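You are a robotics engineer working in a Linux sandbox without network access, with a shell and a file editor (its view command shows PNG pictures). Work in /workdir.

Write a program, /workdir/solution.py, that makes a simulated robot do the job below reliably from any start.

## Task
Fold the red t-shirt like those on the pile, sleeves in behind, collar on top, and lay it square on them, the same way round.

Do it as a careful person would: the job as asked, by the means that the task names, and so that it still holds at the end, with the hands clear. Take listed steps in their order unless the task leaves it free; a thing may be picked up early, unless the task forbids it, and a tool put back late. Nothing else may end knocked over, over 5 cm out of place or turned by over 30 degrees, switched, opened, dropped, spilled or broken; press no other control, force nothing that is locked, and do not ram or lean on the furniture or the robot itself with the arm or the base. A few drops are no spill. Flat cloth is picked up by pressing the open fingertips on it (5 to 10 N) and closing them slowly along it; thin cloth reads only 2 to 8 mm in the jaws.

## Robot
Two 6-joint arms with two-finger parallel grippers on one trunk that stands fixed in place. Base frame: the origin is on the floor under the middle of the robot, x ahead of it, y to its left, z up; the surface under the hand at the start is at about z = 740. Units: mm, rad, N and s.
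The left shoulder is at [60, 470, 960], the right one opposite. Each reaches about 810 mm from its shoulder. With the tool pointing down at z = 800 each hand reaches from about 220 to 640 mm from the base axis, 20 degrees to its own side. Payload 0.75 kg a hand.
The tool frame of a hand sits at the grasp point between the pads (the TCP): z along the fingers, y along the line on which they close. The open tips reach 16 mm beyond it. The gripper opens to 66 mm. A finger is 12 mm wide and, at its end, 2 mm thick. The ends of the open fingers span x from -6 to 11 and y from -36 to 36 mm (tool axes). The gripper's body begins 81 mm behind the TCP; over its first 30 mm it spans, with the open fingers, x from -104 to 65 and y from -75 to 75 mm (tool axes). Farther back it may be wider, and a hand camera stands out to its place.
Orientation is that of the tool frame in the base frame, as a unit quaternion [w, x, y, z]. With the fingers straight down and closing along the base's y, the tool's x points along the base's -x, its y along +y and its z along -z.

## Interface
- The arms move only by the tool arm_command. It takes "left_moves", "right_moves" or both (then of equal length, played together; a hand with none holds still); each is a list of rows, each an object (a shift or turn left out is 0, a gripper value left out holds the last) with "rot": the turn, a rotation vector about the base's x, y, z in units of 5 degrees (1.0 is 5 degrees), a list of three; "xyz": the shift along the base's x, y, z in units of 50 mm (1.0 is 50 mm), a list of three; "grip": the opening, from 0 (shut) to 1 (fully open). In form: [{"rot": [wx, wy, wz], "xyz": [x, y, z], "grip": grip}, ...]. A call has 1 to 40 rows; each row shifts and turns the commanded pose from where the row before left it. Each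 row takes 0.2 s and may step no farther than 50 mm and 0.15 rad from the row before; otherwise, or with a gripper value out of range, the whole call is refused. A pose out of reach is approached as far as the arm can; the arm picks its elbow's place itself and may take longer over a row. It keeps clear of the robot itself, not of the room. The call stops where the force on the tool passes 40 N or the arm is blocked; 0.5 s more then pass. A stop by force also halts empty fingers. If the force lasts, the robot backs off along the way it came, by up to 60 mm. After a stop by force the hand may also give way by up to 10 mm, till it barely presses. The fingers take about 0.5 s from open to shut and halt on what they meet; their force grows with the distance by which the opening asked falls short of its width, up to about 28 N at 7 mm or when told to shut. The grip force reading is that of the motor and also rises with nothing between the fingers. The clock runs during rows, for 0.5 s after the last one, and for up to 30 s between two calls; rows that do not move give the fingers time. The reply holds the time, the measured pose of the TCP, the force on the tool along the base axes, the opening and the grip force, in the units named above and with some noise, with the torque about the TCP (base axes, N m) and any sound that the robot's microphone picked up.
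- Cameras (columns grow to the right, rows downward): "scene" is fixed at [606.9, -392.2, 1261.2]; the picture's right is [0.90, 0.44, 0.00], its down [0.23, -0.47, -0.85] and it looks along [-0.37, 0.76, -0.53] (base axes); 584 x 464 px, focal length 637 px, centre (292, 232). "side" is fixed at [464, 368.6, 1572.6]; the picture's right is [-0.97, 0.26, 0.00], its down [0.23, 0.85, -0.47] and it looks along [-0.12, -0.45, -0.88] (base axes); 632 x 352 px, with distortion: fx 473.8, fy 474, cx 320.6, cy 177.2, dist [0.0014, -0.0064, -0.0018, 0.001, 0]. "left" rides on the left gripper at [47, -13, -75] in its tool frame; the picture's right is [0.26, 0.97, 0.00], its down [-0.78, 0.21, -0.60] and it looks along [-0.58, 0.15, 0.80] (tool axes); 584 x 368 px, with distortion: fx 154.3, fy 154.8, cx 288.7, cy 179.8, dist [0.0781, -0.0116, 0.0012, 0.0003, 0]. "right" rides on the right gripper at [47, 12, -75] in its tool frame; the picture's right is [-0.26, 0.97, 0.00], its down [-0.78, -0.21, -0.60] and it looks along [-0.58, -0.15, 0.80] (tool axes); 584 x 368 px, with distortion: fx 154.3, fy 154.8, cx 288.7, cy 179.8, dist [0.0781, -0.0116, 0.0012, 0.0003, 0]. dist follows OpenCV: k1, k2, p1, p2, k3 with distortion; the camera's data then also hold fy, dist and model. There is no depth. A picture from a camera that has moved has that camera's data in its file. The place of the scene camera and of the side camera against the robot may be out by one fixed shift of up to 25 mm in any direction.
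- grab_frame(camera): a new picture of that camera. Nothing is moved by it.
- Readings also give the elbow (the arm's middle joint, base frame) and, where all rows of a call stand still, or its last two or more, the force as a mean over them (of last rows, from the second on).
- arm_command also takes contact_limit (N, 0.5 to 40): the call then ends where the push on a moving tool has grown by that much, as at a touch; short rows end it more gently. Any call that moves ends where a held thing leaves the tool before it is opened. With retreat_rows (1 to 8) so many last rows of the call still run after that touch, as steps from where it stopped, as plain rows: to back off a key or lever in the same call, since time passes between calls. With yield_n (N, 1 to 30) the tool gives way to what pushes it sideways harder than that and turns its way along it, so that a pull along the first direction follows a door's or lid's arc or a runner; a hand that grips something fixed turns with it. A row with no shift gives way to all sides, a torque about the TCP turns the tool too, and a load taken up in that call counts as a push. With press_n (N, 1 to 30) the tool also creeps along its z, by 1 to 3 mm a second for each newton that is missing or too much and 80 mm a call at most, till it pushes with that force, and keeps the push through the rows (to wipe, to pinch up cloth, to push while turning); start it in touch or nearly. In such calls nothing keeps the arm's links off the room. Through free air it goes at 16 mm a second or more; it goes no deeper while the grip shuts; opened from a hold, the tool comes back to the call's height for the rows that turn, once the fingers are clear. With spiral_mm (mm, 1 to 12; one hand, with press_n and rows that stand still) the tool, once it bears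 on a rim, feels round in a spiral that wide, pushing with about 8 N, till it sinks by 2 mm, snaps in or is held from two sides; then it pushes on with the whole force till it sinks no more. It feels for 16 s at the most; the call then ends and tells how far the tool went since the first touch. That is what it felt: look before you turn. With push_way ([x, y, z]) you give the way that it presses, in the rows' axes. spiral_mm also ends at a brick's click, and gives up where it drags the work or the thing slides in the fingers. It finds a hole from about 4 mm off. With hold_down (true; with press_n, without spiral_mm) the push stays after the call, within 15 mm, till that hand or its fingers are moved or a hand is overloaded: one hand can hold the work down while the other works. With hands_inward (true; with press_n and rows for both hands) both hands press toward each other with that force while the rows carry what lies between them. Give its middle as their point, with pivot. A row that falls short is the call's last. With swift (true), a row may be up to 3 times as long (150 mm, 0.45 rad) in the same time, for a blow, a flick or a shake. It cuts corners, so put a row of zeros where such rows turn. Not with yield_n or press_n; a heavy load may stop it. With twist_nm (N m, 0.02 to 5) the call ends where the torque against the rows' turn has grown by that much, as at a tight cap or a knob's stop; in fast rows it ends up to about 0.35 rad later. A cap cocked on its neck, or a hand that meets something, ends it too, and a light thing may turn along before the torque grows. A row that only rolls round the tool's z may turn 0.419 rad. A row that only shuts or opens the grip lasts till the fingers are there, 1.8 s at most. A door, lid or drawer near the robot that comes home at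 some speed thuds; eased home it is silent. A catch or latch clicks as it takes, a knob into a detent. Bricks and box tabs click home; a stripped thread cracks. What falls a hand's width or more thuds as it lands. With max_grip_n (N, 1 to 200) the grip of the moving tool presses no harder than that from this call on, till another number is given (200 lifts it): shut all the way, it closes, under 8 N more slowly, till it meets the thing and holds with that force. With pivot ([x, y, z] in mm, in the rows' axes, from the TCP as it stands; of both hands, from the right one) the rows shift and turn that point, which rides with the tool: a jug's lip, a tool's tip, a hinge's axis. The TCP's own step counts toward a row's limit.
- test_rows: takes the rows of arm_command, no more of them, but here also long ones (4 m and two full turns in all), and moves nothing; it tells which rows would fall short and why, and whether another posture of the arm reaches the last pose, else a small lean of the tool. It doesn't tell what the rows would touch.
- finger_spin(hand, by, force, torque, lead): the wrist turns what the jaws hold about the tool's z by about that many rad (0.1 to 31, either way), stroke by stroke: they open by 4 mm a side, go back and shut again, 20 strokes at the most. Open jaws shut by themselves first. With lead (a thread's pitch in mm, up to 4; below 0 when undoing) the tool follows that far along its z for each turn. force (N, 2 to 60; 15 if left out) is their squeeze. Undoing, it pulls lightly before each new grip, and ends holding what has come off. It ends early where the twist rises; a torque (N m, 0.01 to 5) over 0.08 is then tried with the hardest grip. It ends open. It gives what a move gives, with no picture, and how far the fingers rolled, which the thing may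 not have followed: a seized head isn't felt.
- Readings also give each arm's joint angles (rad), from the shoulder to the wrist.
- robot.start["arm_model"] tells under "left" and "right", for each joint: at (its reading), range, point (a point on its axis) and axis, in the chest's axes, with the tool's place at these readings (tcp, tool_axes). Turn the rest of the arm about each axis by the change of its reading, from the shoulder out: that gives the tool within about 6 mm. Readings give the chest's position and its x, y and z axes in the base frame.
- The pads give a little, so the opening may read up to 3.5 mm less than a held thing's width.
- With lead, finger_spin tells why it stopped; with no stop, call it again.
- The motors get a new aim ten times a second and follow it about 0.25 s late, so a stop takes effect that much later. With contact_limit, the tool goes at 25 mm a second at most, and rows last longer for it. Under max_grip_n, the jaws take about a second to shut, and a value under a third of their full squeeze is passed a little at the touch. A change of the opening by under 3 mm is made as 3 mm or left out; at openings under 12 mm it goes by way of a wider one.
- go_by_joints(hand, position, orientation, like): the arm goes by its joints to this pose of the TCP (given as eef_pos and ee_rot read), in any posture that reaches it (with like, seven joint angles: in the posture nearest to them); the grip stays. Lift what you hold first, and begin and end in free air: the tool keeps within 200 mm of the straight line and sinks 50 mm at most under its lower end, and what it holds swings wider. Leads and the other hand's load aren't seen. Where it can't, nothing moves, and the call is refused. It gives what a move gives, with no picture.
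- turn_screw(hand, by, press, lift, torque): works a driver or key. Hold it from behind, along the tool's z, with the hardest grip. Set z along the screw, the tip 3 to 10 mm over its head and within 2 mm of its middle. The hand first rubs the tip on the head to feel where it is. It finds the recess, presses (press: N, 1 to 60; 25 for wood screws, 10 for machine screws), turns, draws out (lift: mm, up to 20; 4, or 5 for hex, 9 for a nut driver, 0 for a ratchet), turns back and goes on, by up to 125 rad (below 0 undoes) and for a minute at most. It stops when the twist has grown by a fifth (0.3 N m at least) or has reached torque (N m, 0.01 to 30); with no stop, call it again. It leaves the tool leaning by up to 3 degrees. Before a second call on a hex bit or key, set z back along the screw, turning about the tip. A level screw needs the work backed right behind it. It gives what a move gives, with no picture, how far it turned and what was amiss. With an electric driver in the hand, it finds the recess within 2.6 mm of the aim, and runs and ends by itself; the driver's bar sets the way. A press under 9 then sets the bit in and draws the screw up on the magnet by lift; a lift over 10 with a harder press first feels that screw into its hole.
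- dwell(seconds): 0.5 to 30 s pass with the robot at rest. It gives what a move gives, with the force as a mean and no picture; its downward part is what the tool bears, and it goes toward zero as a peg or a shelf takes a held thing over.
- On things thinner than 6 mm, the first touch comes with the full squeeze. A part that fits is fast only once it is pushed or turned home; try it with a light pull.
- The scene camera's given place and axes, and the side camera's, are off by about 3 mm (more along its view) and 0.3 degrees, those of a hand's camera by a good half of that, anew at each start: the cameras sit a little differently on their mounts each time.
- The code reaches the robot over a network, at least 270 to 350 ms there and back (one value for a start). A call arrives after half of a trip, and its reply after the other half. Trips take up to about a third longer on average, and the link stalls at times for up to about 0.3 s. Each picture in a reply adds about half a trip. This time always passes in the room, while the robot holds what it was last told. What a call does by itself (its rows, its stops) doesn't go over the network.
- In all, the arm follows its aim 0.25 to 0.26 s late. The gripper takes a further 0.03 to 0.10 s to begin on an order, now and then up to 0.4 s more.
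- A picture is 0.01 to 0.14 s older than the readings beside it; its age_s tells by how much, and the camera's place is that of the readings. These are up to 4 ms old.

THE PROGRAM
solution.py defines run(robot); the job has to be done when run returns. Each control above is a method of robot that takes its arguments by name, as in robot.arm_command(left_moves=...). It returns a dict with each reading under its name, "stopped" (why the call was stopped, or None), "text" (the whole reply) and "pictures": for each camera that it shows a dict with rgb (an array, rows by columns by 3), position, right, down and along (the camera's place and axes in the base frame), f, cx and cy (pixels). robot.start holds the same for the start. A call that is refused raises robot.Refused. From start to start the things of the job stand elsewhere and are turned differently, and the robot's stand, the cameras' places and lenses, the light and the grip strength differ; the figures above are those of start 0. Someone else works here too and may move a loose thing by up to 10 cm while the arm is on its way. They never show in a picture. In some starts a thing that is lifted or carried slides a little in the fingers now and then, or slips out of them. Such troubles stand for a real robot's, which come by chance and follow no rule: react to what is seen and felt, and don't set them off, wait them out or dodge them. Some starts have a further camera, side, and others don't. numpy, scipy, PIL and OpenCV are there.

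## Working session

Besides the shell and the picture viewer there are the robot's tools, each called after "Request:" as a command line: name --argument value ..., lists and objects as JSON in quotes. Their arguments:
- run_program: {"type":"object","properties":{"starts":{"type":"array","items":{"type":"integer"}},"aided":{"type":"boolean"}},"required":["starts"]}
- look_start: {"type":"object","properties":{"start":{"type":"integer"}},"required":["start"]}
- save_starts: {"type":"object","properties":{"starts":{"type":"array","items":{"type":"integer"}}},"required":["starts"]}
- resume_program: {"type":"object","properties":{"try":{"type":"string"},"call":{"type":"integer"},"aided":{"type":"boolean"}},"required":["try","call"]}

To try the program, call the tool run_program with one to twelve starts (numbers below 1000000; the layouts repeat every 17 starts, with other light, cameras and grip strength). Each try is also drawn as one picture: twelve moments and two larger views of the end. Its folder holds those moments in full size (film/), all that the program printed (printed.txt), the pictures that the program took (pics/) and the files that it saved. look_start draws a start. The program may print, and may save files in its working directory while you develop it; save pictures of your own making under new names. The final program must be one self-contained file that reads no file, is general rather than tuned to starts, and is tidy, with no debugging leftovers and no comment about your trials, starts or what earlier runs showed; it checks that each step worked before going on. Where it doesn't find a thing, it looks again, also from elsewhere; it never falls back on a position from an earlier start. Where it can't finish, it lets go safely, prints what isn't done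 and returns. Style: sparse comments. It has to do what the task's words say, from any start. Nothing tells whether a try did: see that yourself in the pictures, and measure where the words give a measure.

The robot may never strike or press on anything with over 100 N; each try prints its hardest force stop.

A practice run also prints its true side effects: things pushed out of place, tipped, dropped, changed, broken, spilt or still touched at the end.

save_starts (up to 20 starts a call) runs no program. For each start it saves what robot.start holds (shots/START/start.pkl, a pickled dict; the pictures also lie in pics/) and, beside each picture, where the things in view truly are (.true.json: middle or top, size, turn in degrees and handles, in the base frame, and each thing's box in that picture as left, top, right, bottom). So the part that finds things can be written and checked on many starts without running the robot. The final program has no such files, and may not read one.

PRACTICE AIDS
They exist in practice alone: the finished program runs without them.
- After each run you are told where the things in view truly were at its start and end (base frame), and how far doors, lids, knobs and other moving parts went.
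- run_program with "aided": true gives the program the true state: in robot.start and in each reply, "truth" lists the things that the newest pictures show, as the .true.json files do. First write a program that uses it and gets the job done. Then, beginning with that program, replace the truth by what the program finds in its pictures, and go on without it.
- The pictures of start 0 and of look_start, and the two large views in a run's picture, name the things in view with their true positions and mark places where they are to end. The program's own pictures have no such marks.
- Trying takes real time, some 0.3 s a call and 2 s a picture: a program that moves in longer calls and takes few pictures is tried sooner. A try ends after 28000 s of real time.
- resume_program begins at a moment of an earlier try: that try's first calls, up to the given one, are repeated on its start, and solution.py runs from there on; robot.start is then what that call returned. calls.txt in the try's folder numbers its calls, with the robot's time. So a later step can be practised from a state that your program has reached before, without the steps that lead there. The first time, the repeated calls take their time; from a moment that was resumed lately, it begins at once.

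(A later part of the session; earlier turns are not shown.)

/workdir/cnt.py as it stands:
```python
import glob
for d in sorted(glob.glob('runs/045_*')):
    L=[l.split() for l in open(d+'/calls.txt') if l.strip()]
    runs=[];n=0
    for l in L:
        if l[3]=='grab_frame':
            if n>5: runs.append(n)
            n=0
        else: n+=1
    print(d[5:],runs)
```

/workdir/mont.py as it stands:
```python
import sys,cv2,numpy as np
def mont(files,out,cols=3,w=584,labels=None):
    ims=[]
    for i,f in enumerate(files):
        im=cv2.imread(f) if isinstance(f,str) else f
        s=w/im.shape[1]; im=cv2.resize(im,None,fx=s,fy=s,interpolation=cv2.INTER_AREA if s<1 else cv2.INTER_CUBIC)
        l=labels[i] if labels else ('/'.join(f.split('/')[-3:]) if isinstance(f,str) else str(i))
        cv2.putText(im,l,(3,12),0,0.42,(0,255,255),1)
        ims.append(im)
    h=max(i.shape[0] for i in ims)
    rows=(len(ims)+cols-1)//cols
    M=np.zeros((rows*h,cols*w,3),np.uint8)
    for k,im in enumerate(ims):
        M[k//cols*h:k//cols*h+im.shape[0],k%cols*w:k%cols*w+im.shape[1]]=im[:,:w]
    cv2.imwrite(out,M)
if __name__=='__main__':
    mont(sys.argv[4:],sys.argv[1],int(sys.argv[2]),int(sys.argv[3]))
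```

Request:
run_program --starts '[243,244,245,250,251,252,254,255,256,257,258,259]'

```text
start 243: the program ran to its end; ended at 412 s after 200 calls; force stops 0; side effects: none; picture: runs/047_start243/film.png
truly, at the start (base frame, mm): red t-shirt middle [514.0, 132.0, 742.0], its own corners (two of the hem, then the upper outer ends) [[226.0, 266.0, 742.0], [290.0, -93.0, 743.0], [687.0, -117.0, 743.0], [591.0, 424.0, 743.0]], the middle of its top edge [735.0, 170.0, 742.0], 100% lying open; folded red t-shirt middle [503.0, 555.0, 771.0], turned -70.0 degrees; folded red t-shirt middle [511.0, 567.0, 750.0], turned -72.0 degrees
truly, at the end (base frame, mm): red t-shirt middle [512.0, 559.0, 795.0], its own corners (two of the hem, then the upper outer ends) [[602.0, 626.0, 788.0], [625.0, 541.0, 787.0], [570.0, 609.0, 794.0], [563.0, 579.0, 790.0]], the middle of its top edge [628.0, 593.0, 771.0], 28% lying open; folded red t-shirt middle [504.0, 562.0, 771.0], turned -70.0 degrees; folded red t-shirt middle [510.0, 559.0, 750.0], turned -72.0 degrees

start 244: the program ran to its end; ended at 289 s after 144 calls; force stops 0; side effects: none; picture: runs/047_start244/film.png
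truly, at the start (base frame, mm): red t-shirt middle [514.0, 132.0, 742.0], its own corners (two of the hem, then the upper outer ends) [[226.0, 266.0, 742.0], [290.0, -93.0, 743.0], [687.0, -117.0, 743.0], [591.0, 424.0, 743.0]], the middle of its top edge [735.0, 170.0, 742.0], 100% lying open; folded red t-shirt middle [401.0, 537.0, 771.0], turned -71.0 degrees; folded red t-shirt middle [410.0, 549.0, 750.0], turned -74.0 degrees
truly, at the end (base frame, mm): red t-shirt middle [417.0, 549.0, 795.0], its own corners (two of the hem, then the upper outer ends) [[510.0, 617.0, 787.0], [518.0, 534.0, 788.0], [466.0, 590.0, 794.0], [459.0, 551.0, 786.0]], the middle of its top edge [546.0, 570.0, 774.0], 29% lying open; folded red t-shirt middle [422.0, 548.0, 771.0], turned -78.0 degrees; folded red t-shirt middle [433.0, 555.0, 750.0], turned -78.0 degrees

start 245: the program ran to its end; ended at 323 s after 160 calls; force stops 0; side effects: none; picture: runs/047_start245/film.png
truly, at the start (base frame, mm): red t-shirt middle [514.0, 132.0, 742.0], its own corners (two of the hem, then the upper outer ends) [[226.0, 266.0, 742.0], [290.0, -93.0, 743.0], [687.0, -117.0, 743.0], [591.0, 424.0, 743.0]], the middle of its top edge [735.0, 170.0, 742.0], 100% lying open; folded red t-shirt middle [450.0, 574.0, 771.0], turned -92.0 degrees
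truly, at the end (base frame, mm): red t-shirt middle [466.0, 565.0, 795.0], its own corners (two of the hem, then the upper outer ends) [[576.0, 616.0, 786.0], [581.0, 530.0, 790.0], [536.0, 584.0, 799.0], [523.0, 547.0, 789.0]], the middle of its top edge [586.0, 562.0, 782.0], 27% lying open; folded red t-shirt middle [462.0, 566.0, 771.0], turned -93.0 degrees; folded red t-shirt middle [469.0, 561.0, 750.0], turned -94.0 degrees

start 250: the program ran to its end; ended at 358 s after 168 calls; force stops 0; side effects: none; picture: runs/047_start250/film.png
truly, at the start (base frame, mm): red t-shirt middle [514.0, 132.0, 742.0], its own corners (two of the hem, then the upper outer ends) [[226.0, 266.0, 742.0], [290.0, -93.0, 743.0], [687.0, -116.0, 743.0], [591.0, 424.0, 743.0]], the middle of its top edge [734.0, 171.0, 742.0], 100% lying open
truly, at the end (base frame, mm): red t-shirt middle [541.0, 563.0, 795.0], its own corners (two of the hem, then the upper outer ends) [[662.0, 650.0, 782.0], [645.0, 545.0, 798.0], [595.0, 594.0, 800.0], [581.0, 565.0, 787.0]], the middle of its top edge [657.0, 590.0, 787.0], 28% lying open; folded red t-shirt middle [538.0, 564.0, 771.0], turned -83.0 degrees; folded red t-shirt middle [541.0, 563.0, 750.0], turned -84.0 degrees

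start 251: the program ran to its end; ended at 357 s after 176 calls; force stops 0; side effects: none; picture: runs/047_start251/film.png
truly, at the start (base frame, mm): red t-shirt middle [514.0, 132.0, 742.0], its own corners (two of the hem, then the upper outer ends) [[226.0, 266.0, 742.0], [290.0, -93.0, 743.0], [687.0, -117.0, 743.0], [591.0, 424.0, 743.0]], the middle of its top edge [735.0, 170.0, 742.0], 100% lying open; folded red t-shirt middle [487.0, 547.0, 771.0], turned -73.0 degrees; folded red t-shirt middle [497.0, 560.0, 750.0], turned -76.0 degrees
truly, at the end (base frame, mm): red t-shirt middle [489.0, 562.0, 793.0], its own corners (two of the hem, then the upper outer ends) [[579.0, 641.0, 786.0], [593.0, 546.0, 792.0], [558.0, 588.0, 792.0], [557.0, 564.0, 787.0]], the middle of its top edge [610.0, 577.0, 778.0], 30% lying open; folded red t-shirt middle [489.0, 556.0, 771.0], turned -81.0 degrees; folded red t-shirt middle [495.0, 555.0, 750.0], turned -84.0 degrees

start 252: the program ran to its end; ended at 354 s after 168 calls; force stops 0; side effects: none; picture: runs/047_start252/film.png
truly, at the start (base frame, mm): red t-shirt middle [514.0, 132.0, 742.0], its own corners (two of the hem, then the upper outer ends) [[226.0, 266.0, 742.0], [290.0, -93.0, 743.0], [687.0, -116.0, 743.0], [591.0, 424.0, 743.0]], the middle of its top edge [734.0, 171.0, 742.0], 100% lying open; folded red t-shirt middle [491.0, 593.0, 771.0], turned -88.0 degrees; folded red t-shirt middle [500.0, 598.0, 750.0], turned -91.0 degrees
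truly, at the end (base frame, mm): red t-shirt middle [490.0, 598.0, 795.0], its own corners (two of the hem, then the upper outer ends) [[599.0, 637.0, 786.0], [603.0, 561.0, 786.0], [553.0, 625.0, 794.0], [537.0, 593.0, 796.0]], the middle of its top edge [611.0, 606.0, 780.0], 28% lying open; folded red t-shirt middle [491.0, 593.0, 771.0], turned -91.0 degrees; folded red t-shirt middle [490.0, 592.0, 750.0], turned -92.0 degrees

start 254: the program ran to its end; ended at 340 s after 168 calls; force stops 0; side effects: none; picture: runs/047_start254/film.png
truly, at the start (base frame, mm): red t-shirt middle [514.0, 132.0, 742.0], its own corners (two of the hem, then the upper outer ends) [[226.0, 266.0, 742.0], [290.0, -93.0, 743.0], [687.0, -117.0, 743.0], [591.0, 424.0, 743.0]], the middle of its top edge [735.0, 170.0, 742.0], 100% lying open; folded red t-shirt middle [500.0, 564.0, 771.0], turned -94.0 degrees; folded red t-shirt middle [509.0, 563.0, 750.0], turned -96.0 degrees
truly, at the end (base frame, mm): red t-shirt middle [504.0, 567.0, 795.0], its own corners (two of the hem, then the upper outer ends) [[611.0, 617.0, 794.0], [588.0, 525.0, 788.0], [578.0, 578.0, 795.0], [558.0, 557.0, 787.0]], the middle of its top edge [630.0, 555.0, 769.0], 29% lying open; folded red t-shirt middle [501.0, 565.0, 771.0], turned -95.0 degrees; folded red t-shirt middle [500.0, 557.0, 750.0], turned -96.0 degrees

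start 255: the program ran to its end; ended at 342 s after 176 calls; force stops 0; side effects: none; picture: runs/047_start255/film.png
truly, at the start (base frame, mm): red t-shirt middle [514.0, 132.0, 742.0], its own corners (two of the hem, then the upper outer ends) [[226.0, 266.0, 742.0], [290.0, -93.0, 743.0], [687.0, -117.0, 743.0], [591.0, 424.0, 743.0]], the middle of its top edge [735.0, 170.0, 742.0], 100% lying open; folded red t-shirt middle [463.0, 547.0, 771.0], turned -72.0 degrees; folded red t-shirt middle [473.0, 560.0, 750.0], turned -74.0 degrees
truly, at the end (base frame, mm): red t-shirt middle [468.0, 548.0, 794.0], its own corners (two of the hem, then the upper outer ends) [[552.0, 613.0, 785.0], [557.0, 532.0, 792.0], [545.0, 565.0, 792.0], [536.0, 555.0, 787.0]], the middle of its top edge [599.0, 574.0, 778.0], 30% lying open; folded red t-shirt middle [477.0, 548.0, 771.0], turned -76.0 degrees

start 256: the program ran to its end; ended at 293 s after 147 calls; force stops 0; side effects: none; picture: runs/047_start256/film.png
truly, at the start (base frame, mm): red t-shirt middle [514.0, 132.0, 742.0], its own corners (two of the hem, then the upper outer ends) [[226.0, 266.0, 742.0], [290.0, -93.0, 743.0], [687.0, -117.0, 743.0], [591.0, 424.0, 743.0]], the middle of its top edge [735.0, 170.0, 742.0], 100% lying open; folded red t-shirt middle [402.0, 564.0, 771.0], turned -78.0 degrees; folded red t-shirt middle [413.0, 577.0, 750.0], turned -81.0 degrees
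truly, at the end (base frame, mm): red t-shirt middle [416.0, 562.0, 795.0], its own corners (two of the hem, then the upper outer ends) [[523.0, 606.0, 786.0], [512.0, 549.0, 794.0], [469.0, 612.0, 801.0], [458.0, 581.0, 787.0]], the middle of its top edge [538.0, 583.0, 778.0], 27% lying open; folded red t-shirt middle [418.0, 565.0, 771.0], turned -82.0 degrees; folded red t-shirt middle [432.0, 572.0, 750.0], turned -82.0 degrees

start 257: the program ran to its end; ended at 286 s after 144 calls; force stops 0; side effects: none; picture: runs/047_start257/film.png
truly, at the start (base frame, mm): red t-shirt middle [514.0, 132.0, 742.0], its own corners (two of the hem, then the upper outer ends) [[226.0, 266.0, 742.0], [290.0, -93.0, 743.0], [687.0, -116.0, 743.0], [591.0, 424.0, 743.0]], the middle of its top edge [734.0, 171.0, 742.0], 100% lying open; folded red t-shirt middle [375.0, 581.0, 771.0], turned -83.0 degrees; folded red t-shirt middle [387.0, 591.0, 750.0], turned -86.0 degrees
truly, at the end (base frame, mm): red t-shirt middle [369.0, 594.0, 797.0], its own corners (two of the hem, then the upper outer ends) [[478.0, 676.0, 786.0], [443.0, 588.0, 786.0], [444.0, 614.0, 799.0], [433.0, 596.0, 796.0]], the middle of its top edge [495.0, 594.0, 778.0], 28% lying open; folded red t-shirt middle [375.0, 581.0, 771.0], turned -87.0 degrees; folded red t-shirt middle [386.0, 588.0, 750.0], turned -86.0 degrees

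start 258: the program ran to its end; ended at 298 s after 144 calls; force stops 0; side effects: none; picture: runs/047_start258/film.png
truly, at the start (base frame, mm): red t-shirt middle [514.0, 132.0, 742.0], its own corners (two of the hem, then the upper outer ends) [[226.0, 266.0, 742.0], [290.0, -93.0, 743.0], [687.0, -117.0, 743.0], [591.0, 424.0, 743.0]], the middle of its top edge [735.0, 170.0, 742.0], 100% lying open; folded red t-shirt middle [411.0, 574.0, 771.0], turned -89.0 degrees; folded red t-shirt middle [420.0, 577.0, 750.0], turned -92.0 degrees
truly, at the end (base frame, mm): red t-shirt middle [402.0, 583.0, 795.0], its own corners (two of the hem, then the upper outer ends) [[502.0, 608.0, 788.0], [488.0, 559.0, 790.0], [476.0, 605.0, 793.0], [445.0, 558.0, 803.0]], the middle of its top edge [533.0, 578.0, 777.0], 29% lying open; folded red t-shirt middle [409.0, 575.0, 771.0], turned -94.0 degrees; folded red t-shirt middle [417.0, 573.0, 750.0], turned -94.0 degrees

start 259: the program ran to its end; ended at 287 s after 144 calls; force stops 0; side effects: none; picture: runs/047_start259/film.png
truly, at the start (base frame, mm): red t-shirt middle [514.0, 132.0, 742.0], its own corners (two of the hem, then the upper outer ends) [[226.0, 266.0, 742.0], [290.0, -93.0, 743.0], [687.0, -117.0, 743.0], [591.0, 424.0, 743.0]], the middle of its top edge [735.0, 170.0, 742.0], 100% lying open; folded red t-shirt middle [417.0, 566.0, 771.0], turned -93.0 degrees; folded red t-shirt middle [426.0, 566.0, 750.0], turned -96.0 degrees
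truly, at the end (base frame, mm): red t-shirt middle [402.0, 560.0, 795.0], its own corners (two of the hem, then the upper outer ends) [[531.0, 618.0, 792.0], [496.0, 525.0, 797.0], [471.0, 577.0, 804.0], [454.0, 582.0, 786.0]], the middle of its top edge [526.0, 548.0, 782.0], 28% lying open; folded red t-shirt middle [410.0, 567.0, 771.0], turned -96.0 degrees
```

```bash
cd /workdir && cat > truth_047.txt <<'E'
243 504 562 -70 512 559
244 422 548 -78 417 549
245 462 566 -93 466 565
250 538 564 -83 541 563
251 489 556 -81 489 562
252 491 593 -91 490 598
254 501 565 -95 504 567
255 477 548 -76 468 548
256 418 565 -82 416 562
257 375 581 -87 369 594
258 409 575 -94 402 583
259 410 567 -96 402 560
E
python3 meas.py 047 | cut -c1-240; cat runs/047_*/printed.txt; sed -i 's/045/047/' cnt.py; python3 cnt.py; grep -c dwell runs/047_*/calls.txt | cut -d: -f2 | tr '\n' ' '; cmp solution.py runs/047_start259/solution.py && echo same
```

```text
243 true middle off [ 6. -6.] | width [192, 200, 205, 208, 207] length [235, 192, 230] | sides [(89, -103), (92, -108), (96, -109), (99, -109), (96, -111)] ends [(-111, 124), (-75, 117), (-107, 123)]
244 true middle off [-5.  2.] | width [201, 205, 208, 216, 215] length [233, 242, 233] | sides [(99, -102), (102, -103), (106, -102), (112, -104), (114, -101)] ends [(-122, 111), (-130, 112), (-122, 111)]
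245 true middle off [ 4. -1.] | width [183, 196, 204, 214, 219] length [239, 213, 232] | sides [(87, -96), (92, -104), (96, -108), (103, -111), (111, -108)] ends [(-100, 139), (-84, 129), (-104, 128)]
250 true middle off [ 3. -1.] | width [195, 196, 209, 220, 217] length [229, 202, 241] | sides [(96, -99), (98, -98), (106, -103), (116, -104), (117, -100)] ends [(-107, 122), (-83, 119), (-111, 130)]
251 true middle off [1. 6.] | width [193, 208, 217, 230, 232] length [234, 196, 230] | sides [(95, -98), (103, -105), (108, -109), (119, -111), (122, -110)] ends [(-111, 123), (-76, 120), (-112, 118)]
252 true middle off [-1.  5.] | width [198, 203, 206, 217, 219] length [231, 203, 239] | sides [(103, -95), (105, -98), (107, -99), (116, -101), (119, -100)] ends [(-108, 123), (-90, 113), (-120, 119)]
254 true middle off [3. 2.] | width [195, 205, 212, 228, 225] length [235, 232, 233] | sides [(96, -99), (99, -106), (105, -107), (118, -110), (119, -106)] ends [(-117, 118), (-119, 113), (-117, 116)]
255 true middle off [-9.  2.] | width [194, 205, 211, 222, 214] length [246, 243, 235] | sides [(95, -99), (98, -107), (103, -108), (114, -108), (114, -100)] ends [(-132, 114), (-125, 118), (-116, 119)]
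256 true middle off [-2. -3.] | width [192, 197, 203, 210, 211] length [236, 200, 228] | sides [(87, -105), (88, -109), (92, -111), (99, -111), (101, -110)] ends [(-112, 124), (-84, 116), (-112, 116)]
257 true middle off [-5. 13.] | width [189, 198, 207, 212, 220] length [232, 232, 238] | sides [(106, -83), (109, -89), (114, -93), (117, -95), (120, -100)] ends [(-113, 119), (-113, 119), (-111, 127)]
258 true middle off [-8.  7.] | width [195, 199, 206, 218, 216] length [238, 244, 245] | sides [(106, -89), (107, -92), (112, -94), (119, -99), (117, -99)] ends [(-123, 115), (-130, 114), (-122, 123)]
259 true middle off [-7. -8.] | width [197, 206, 208, 214, 198] length [235, 202, 235] | sides [(95, -102), (100, -106), (104, -104), (111, -103), (99, -99)] ends [(-132, 103), (-100, 102), (-130, 105)]
047_start243 [8, 8, 7, 9]
047_start244 [8, 8, 9]
047_start245 [8, 8, 9]
047_start250 [8, 8, 9]
047_start251 [8, 8, 9]
047_start252 [8, 8, 9]
047_start254 [8, 8, 9]
047_start255 [8, 8, 9]
047_start256 [8, 8, 9]
047_start257 [8, 8, 9]
047_start258 [8, 8, 9]
047_start259 [8, 8, 9]
1 1 1 1 1 1 1 1 1 1 1 1 same
```

View /workdir/v/a.png

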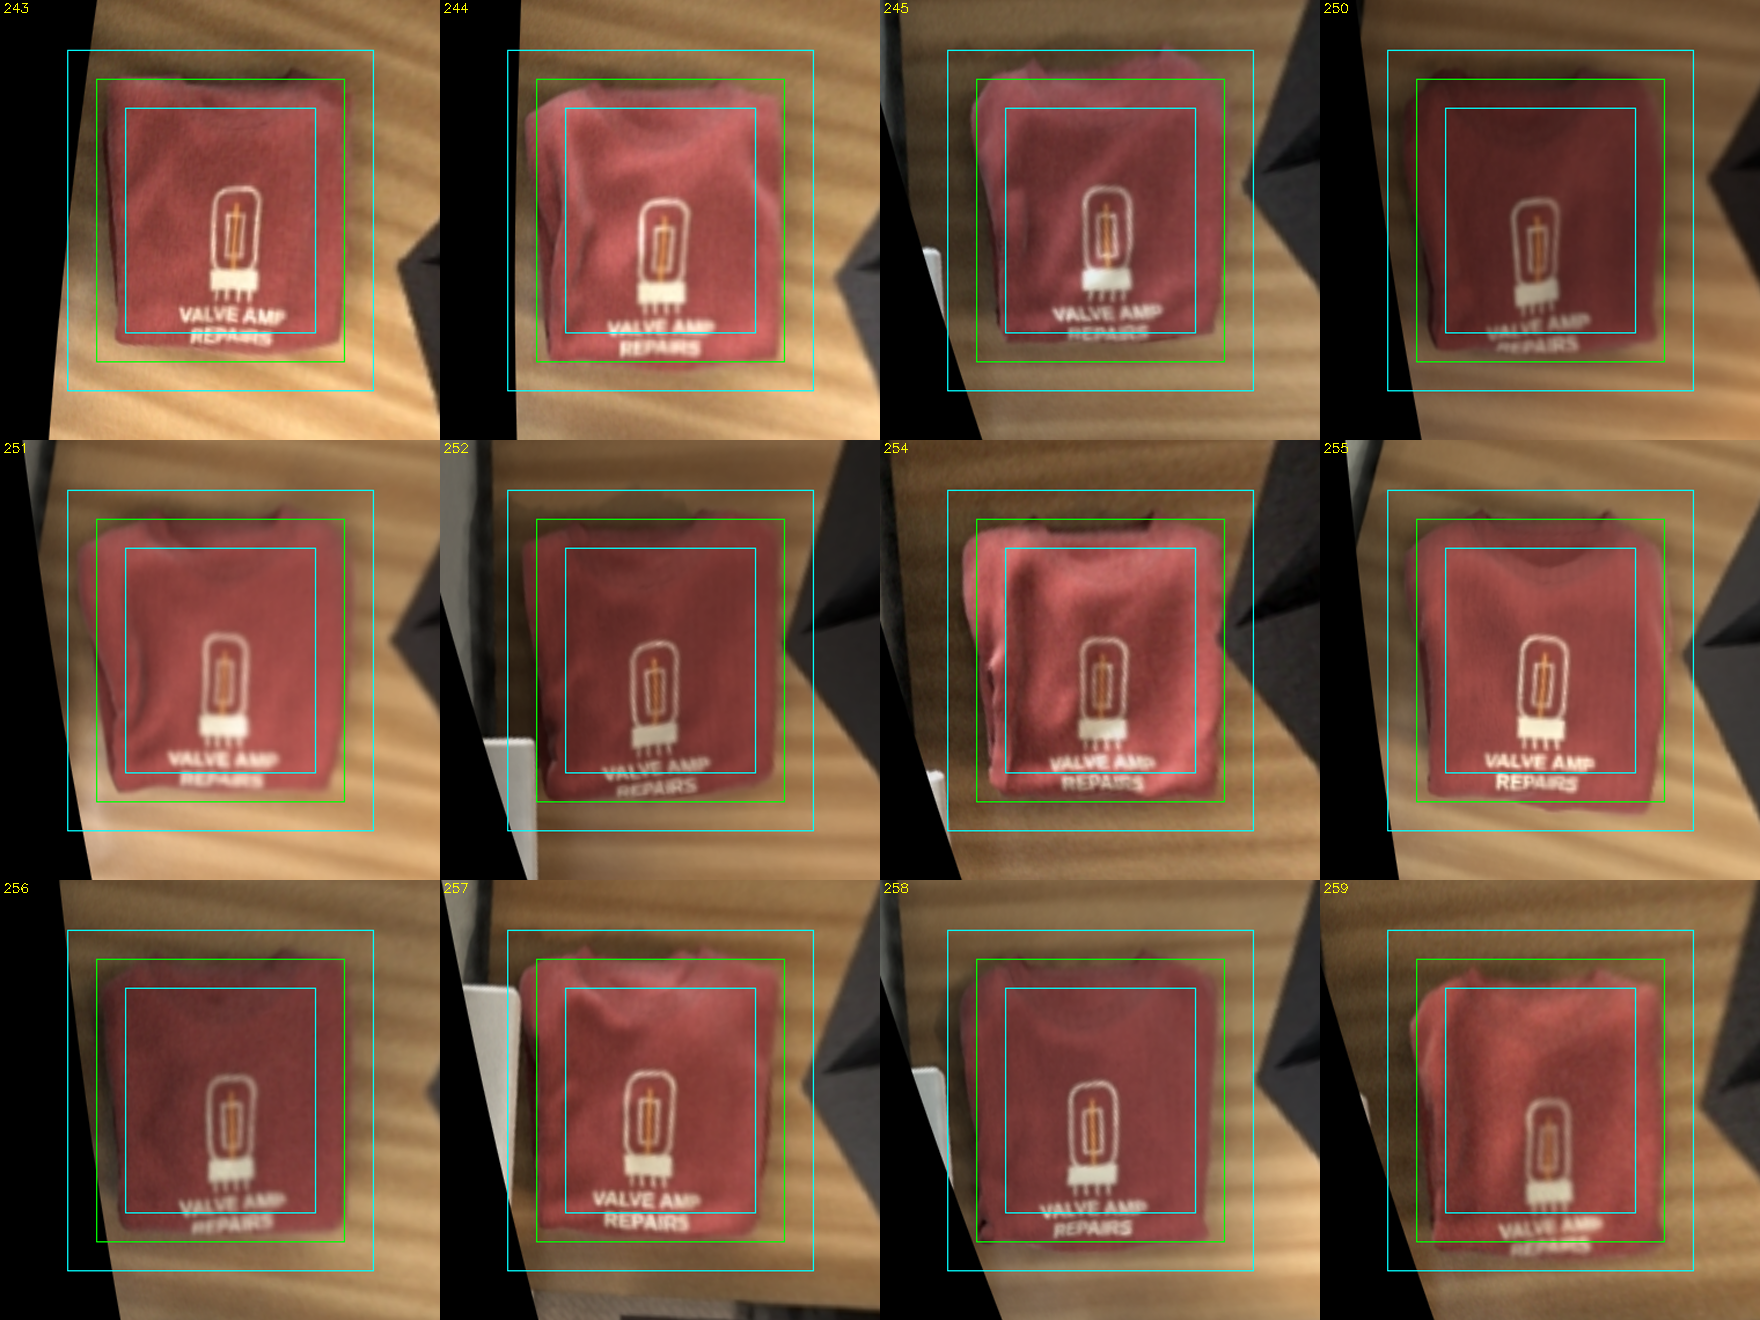

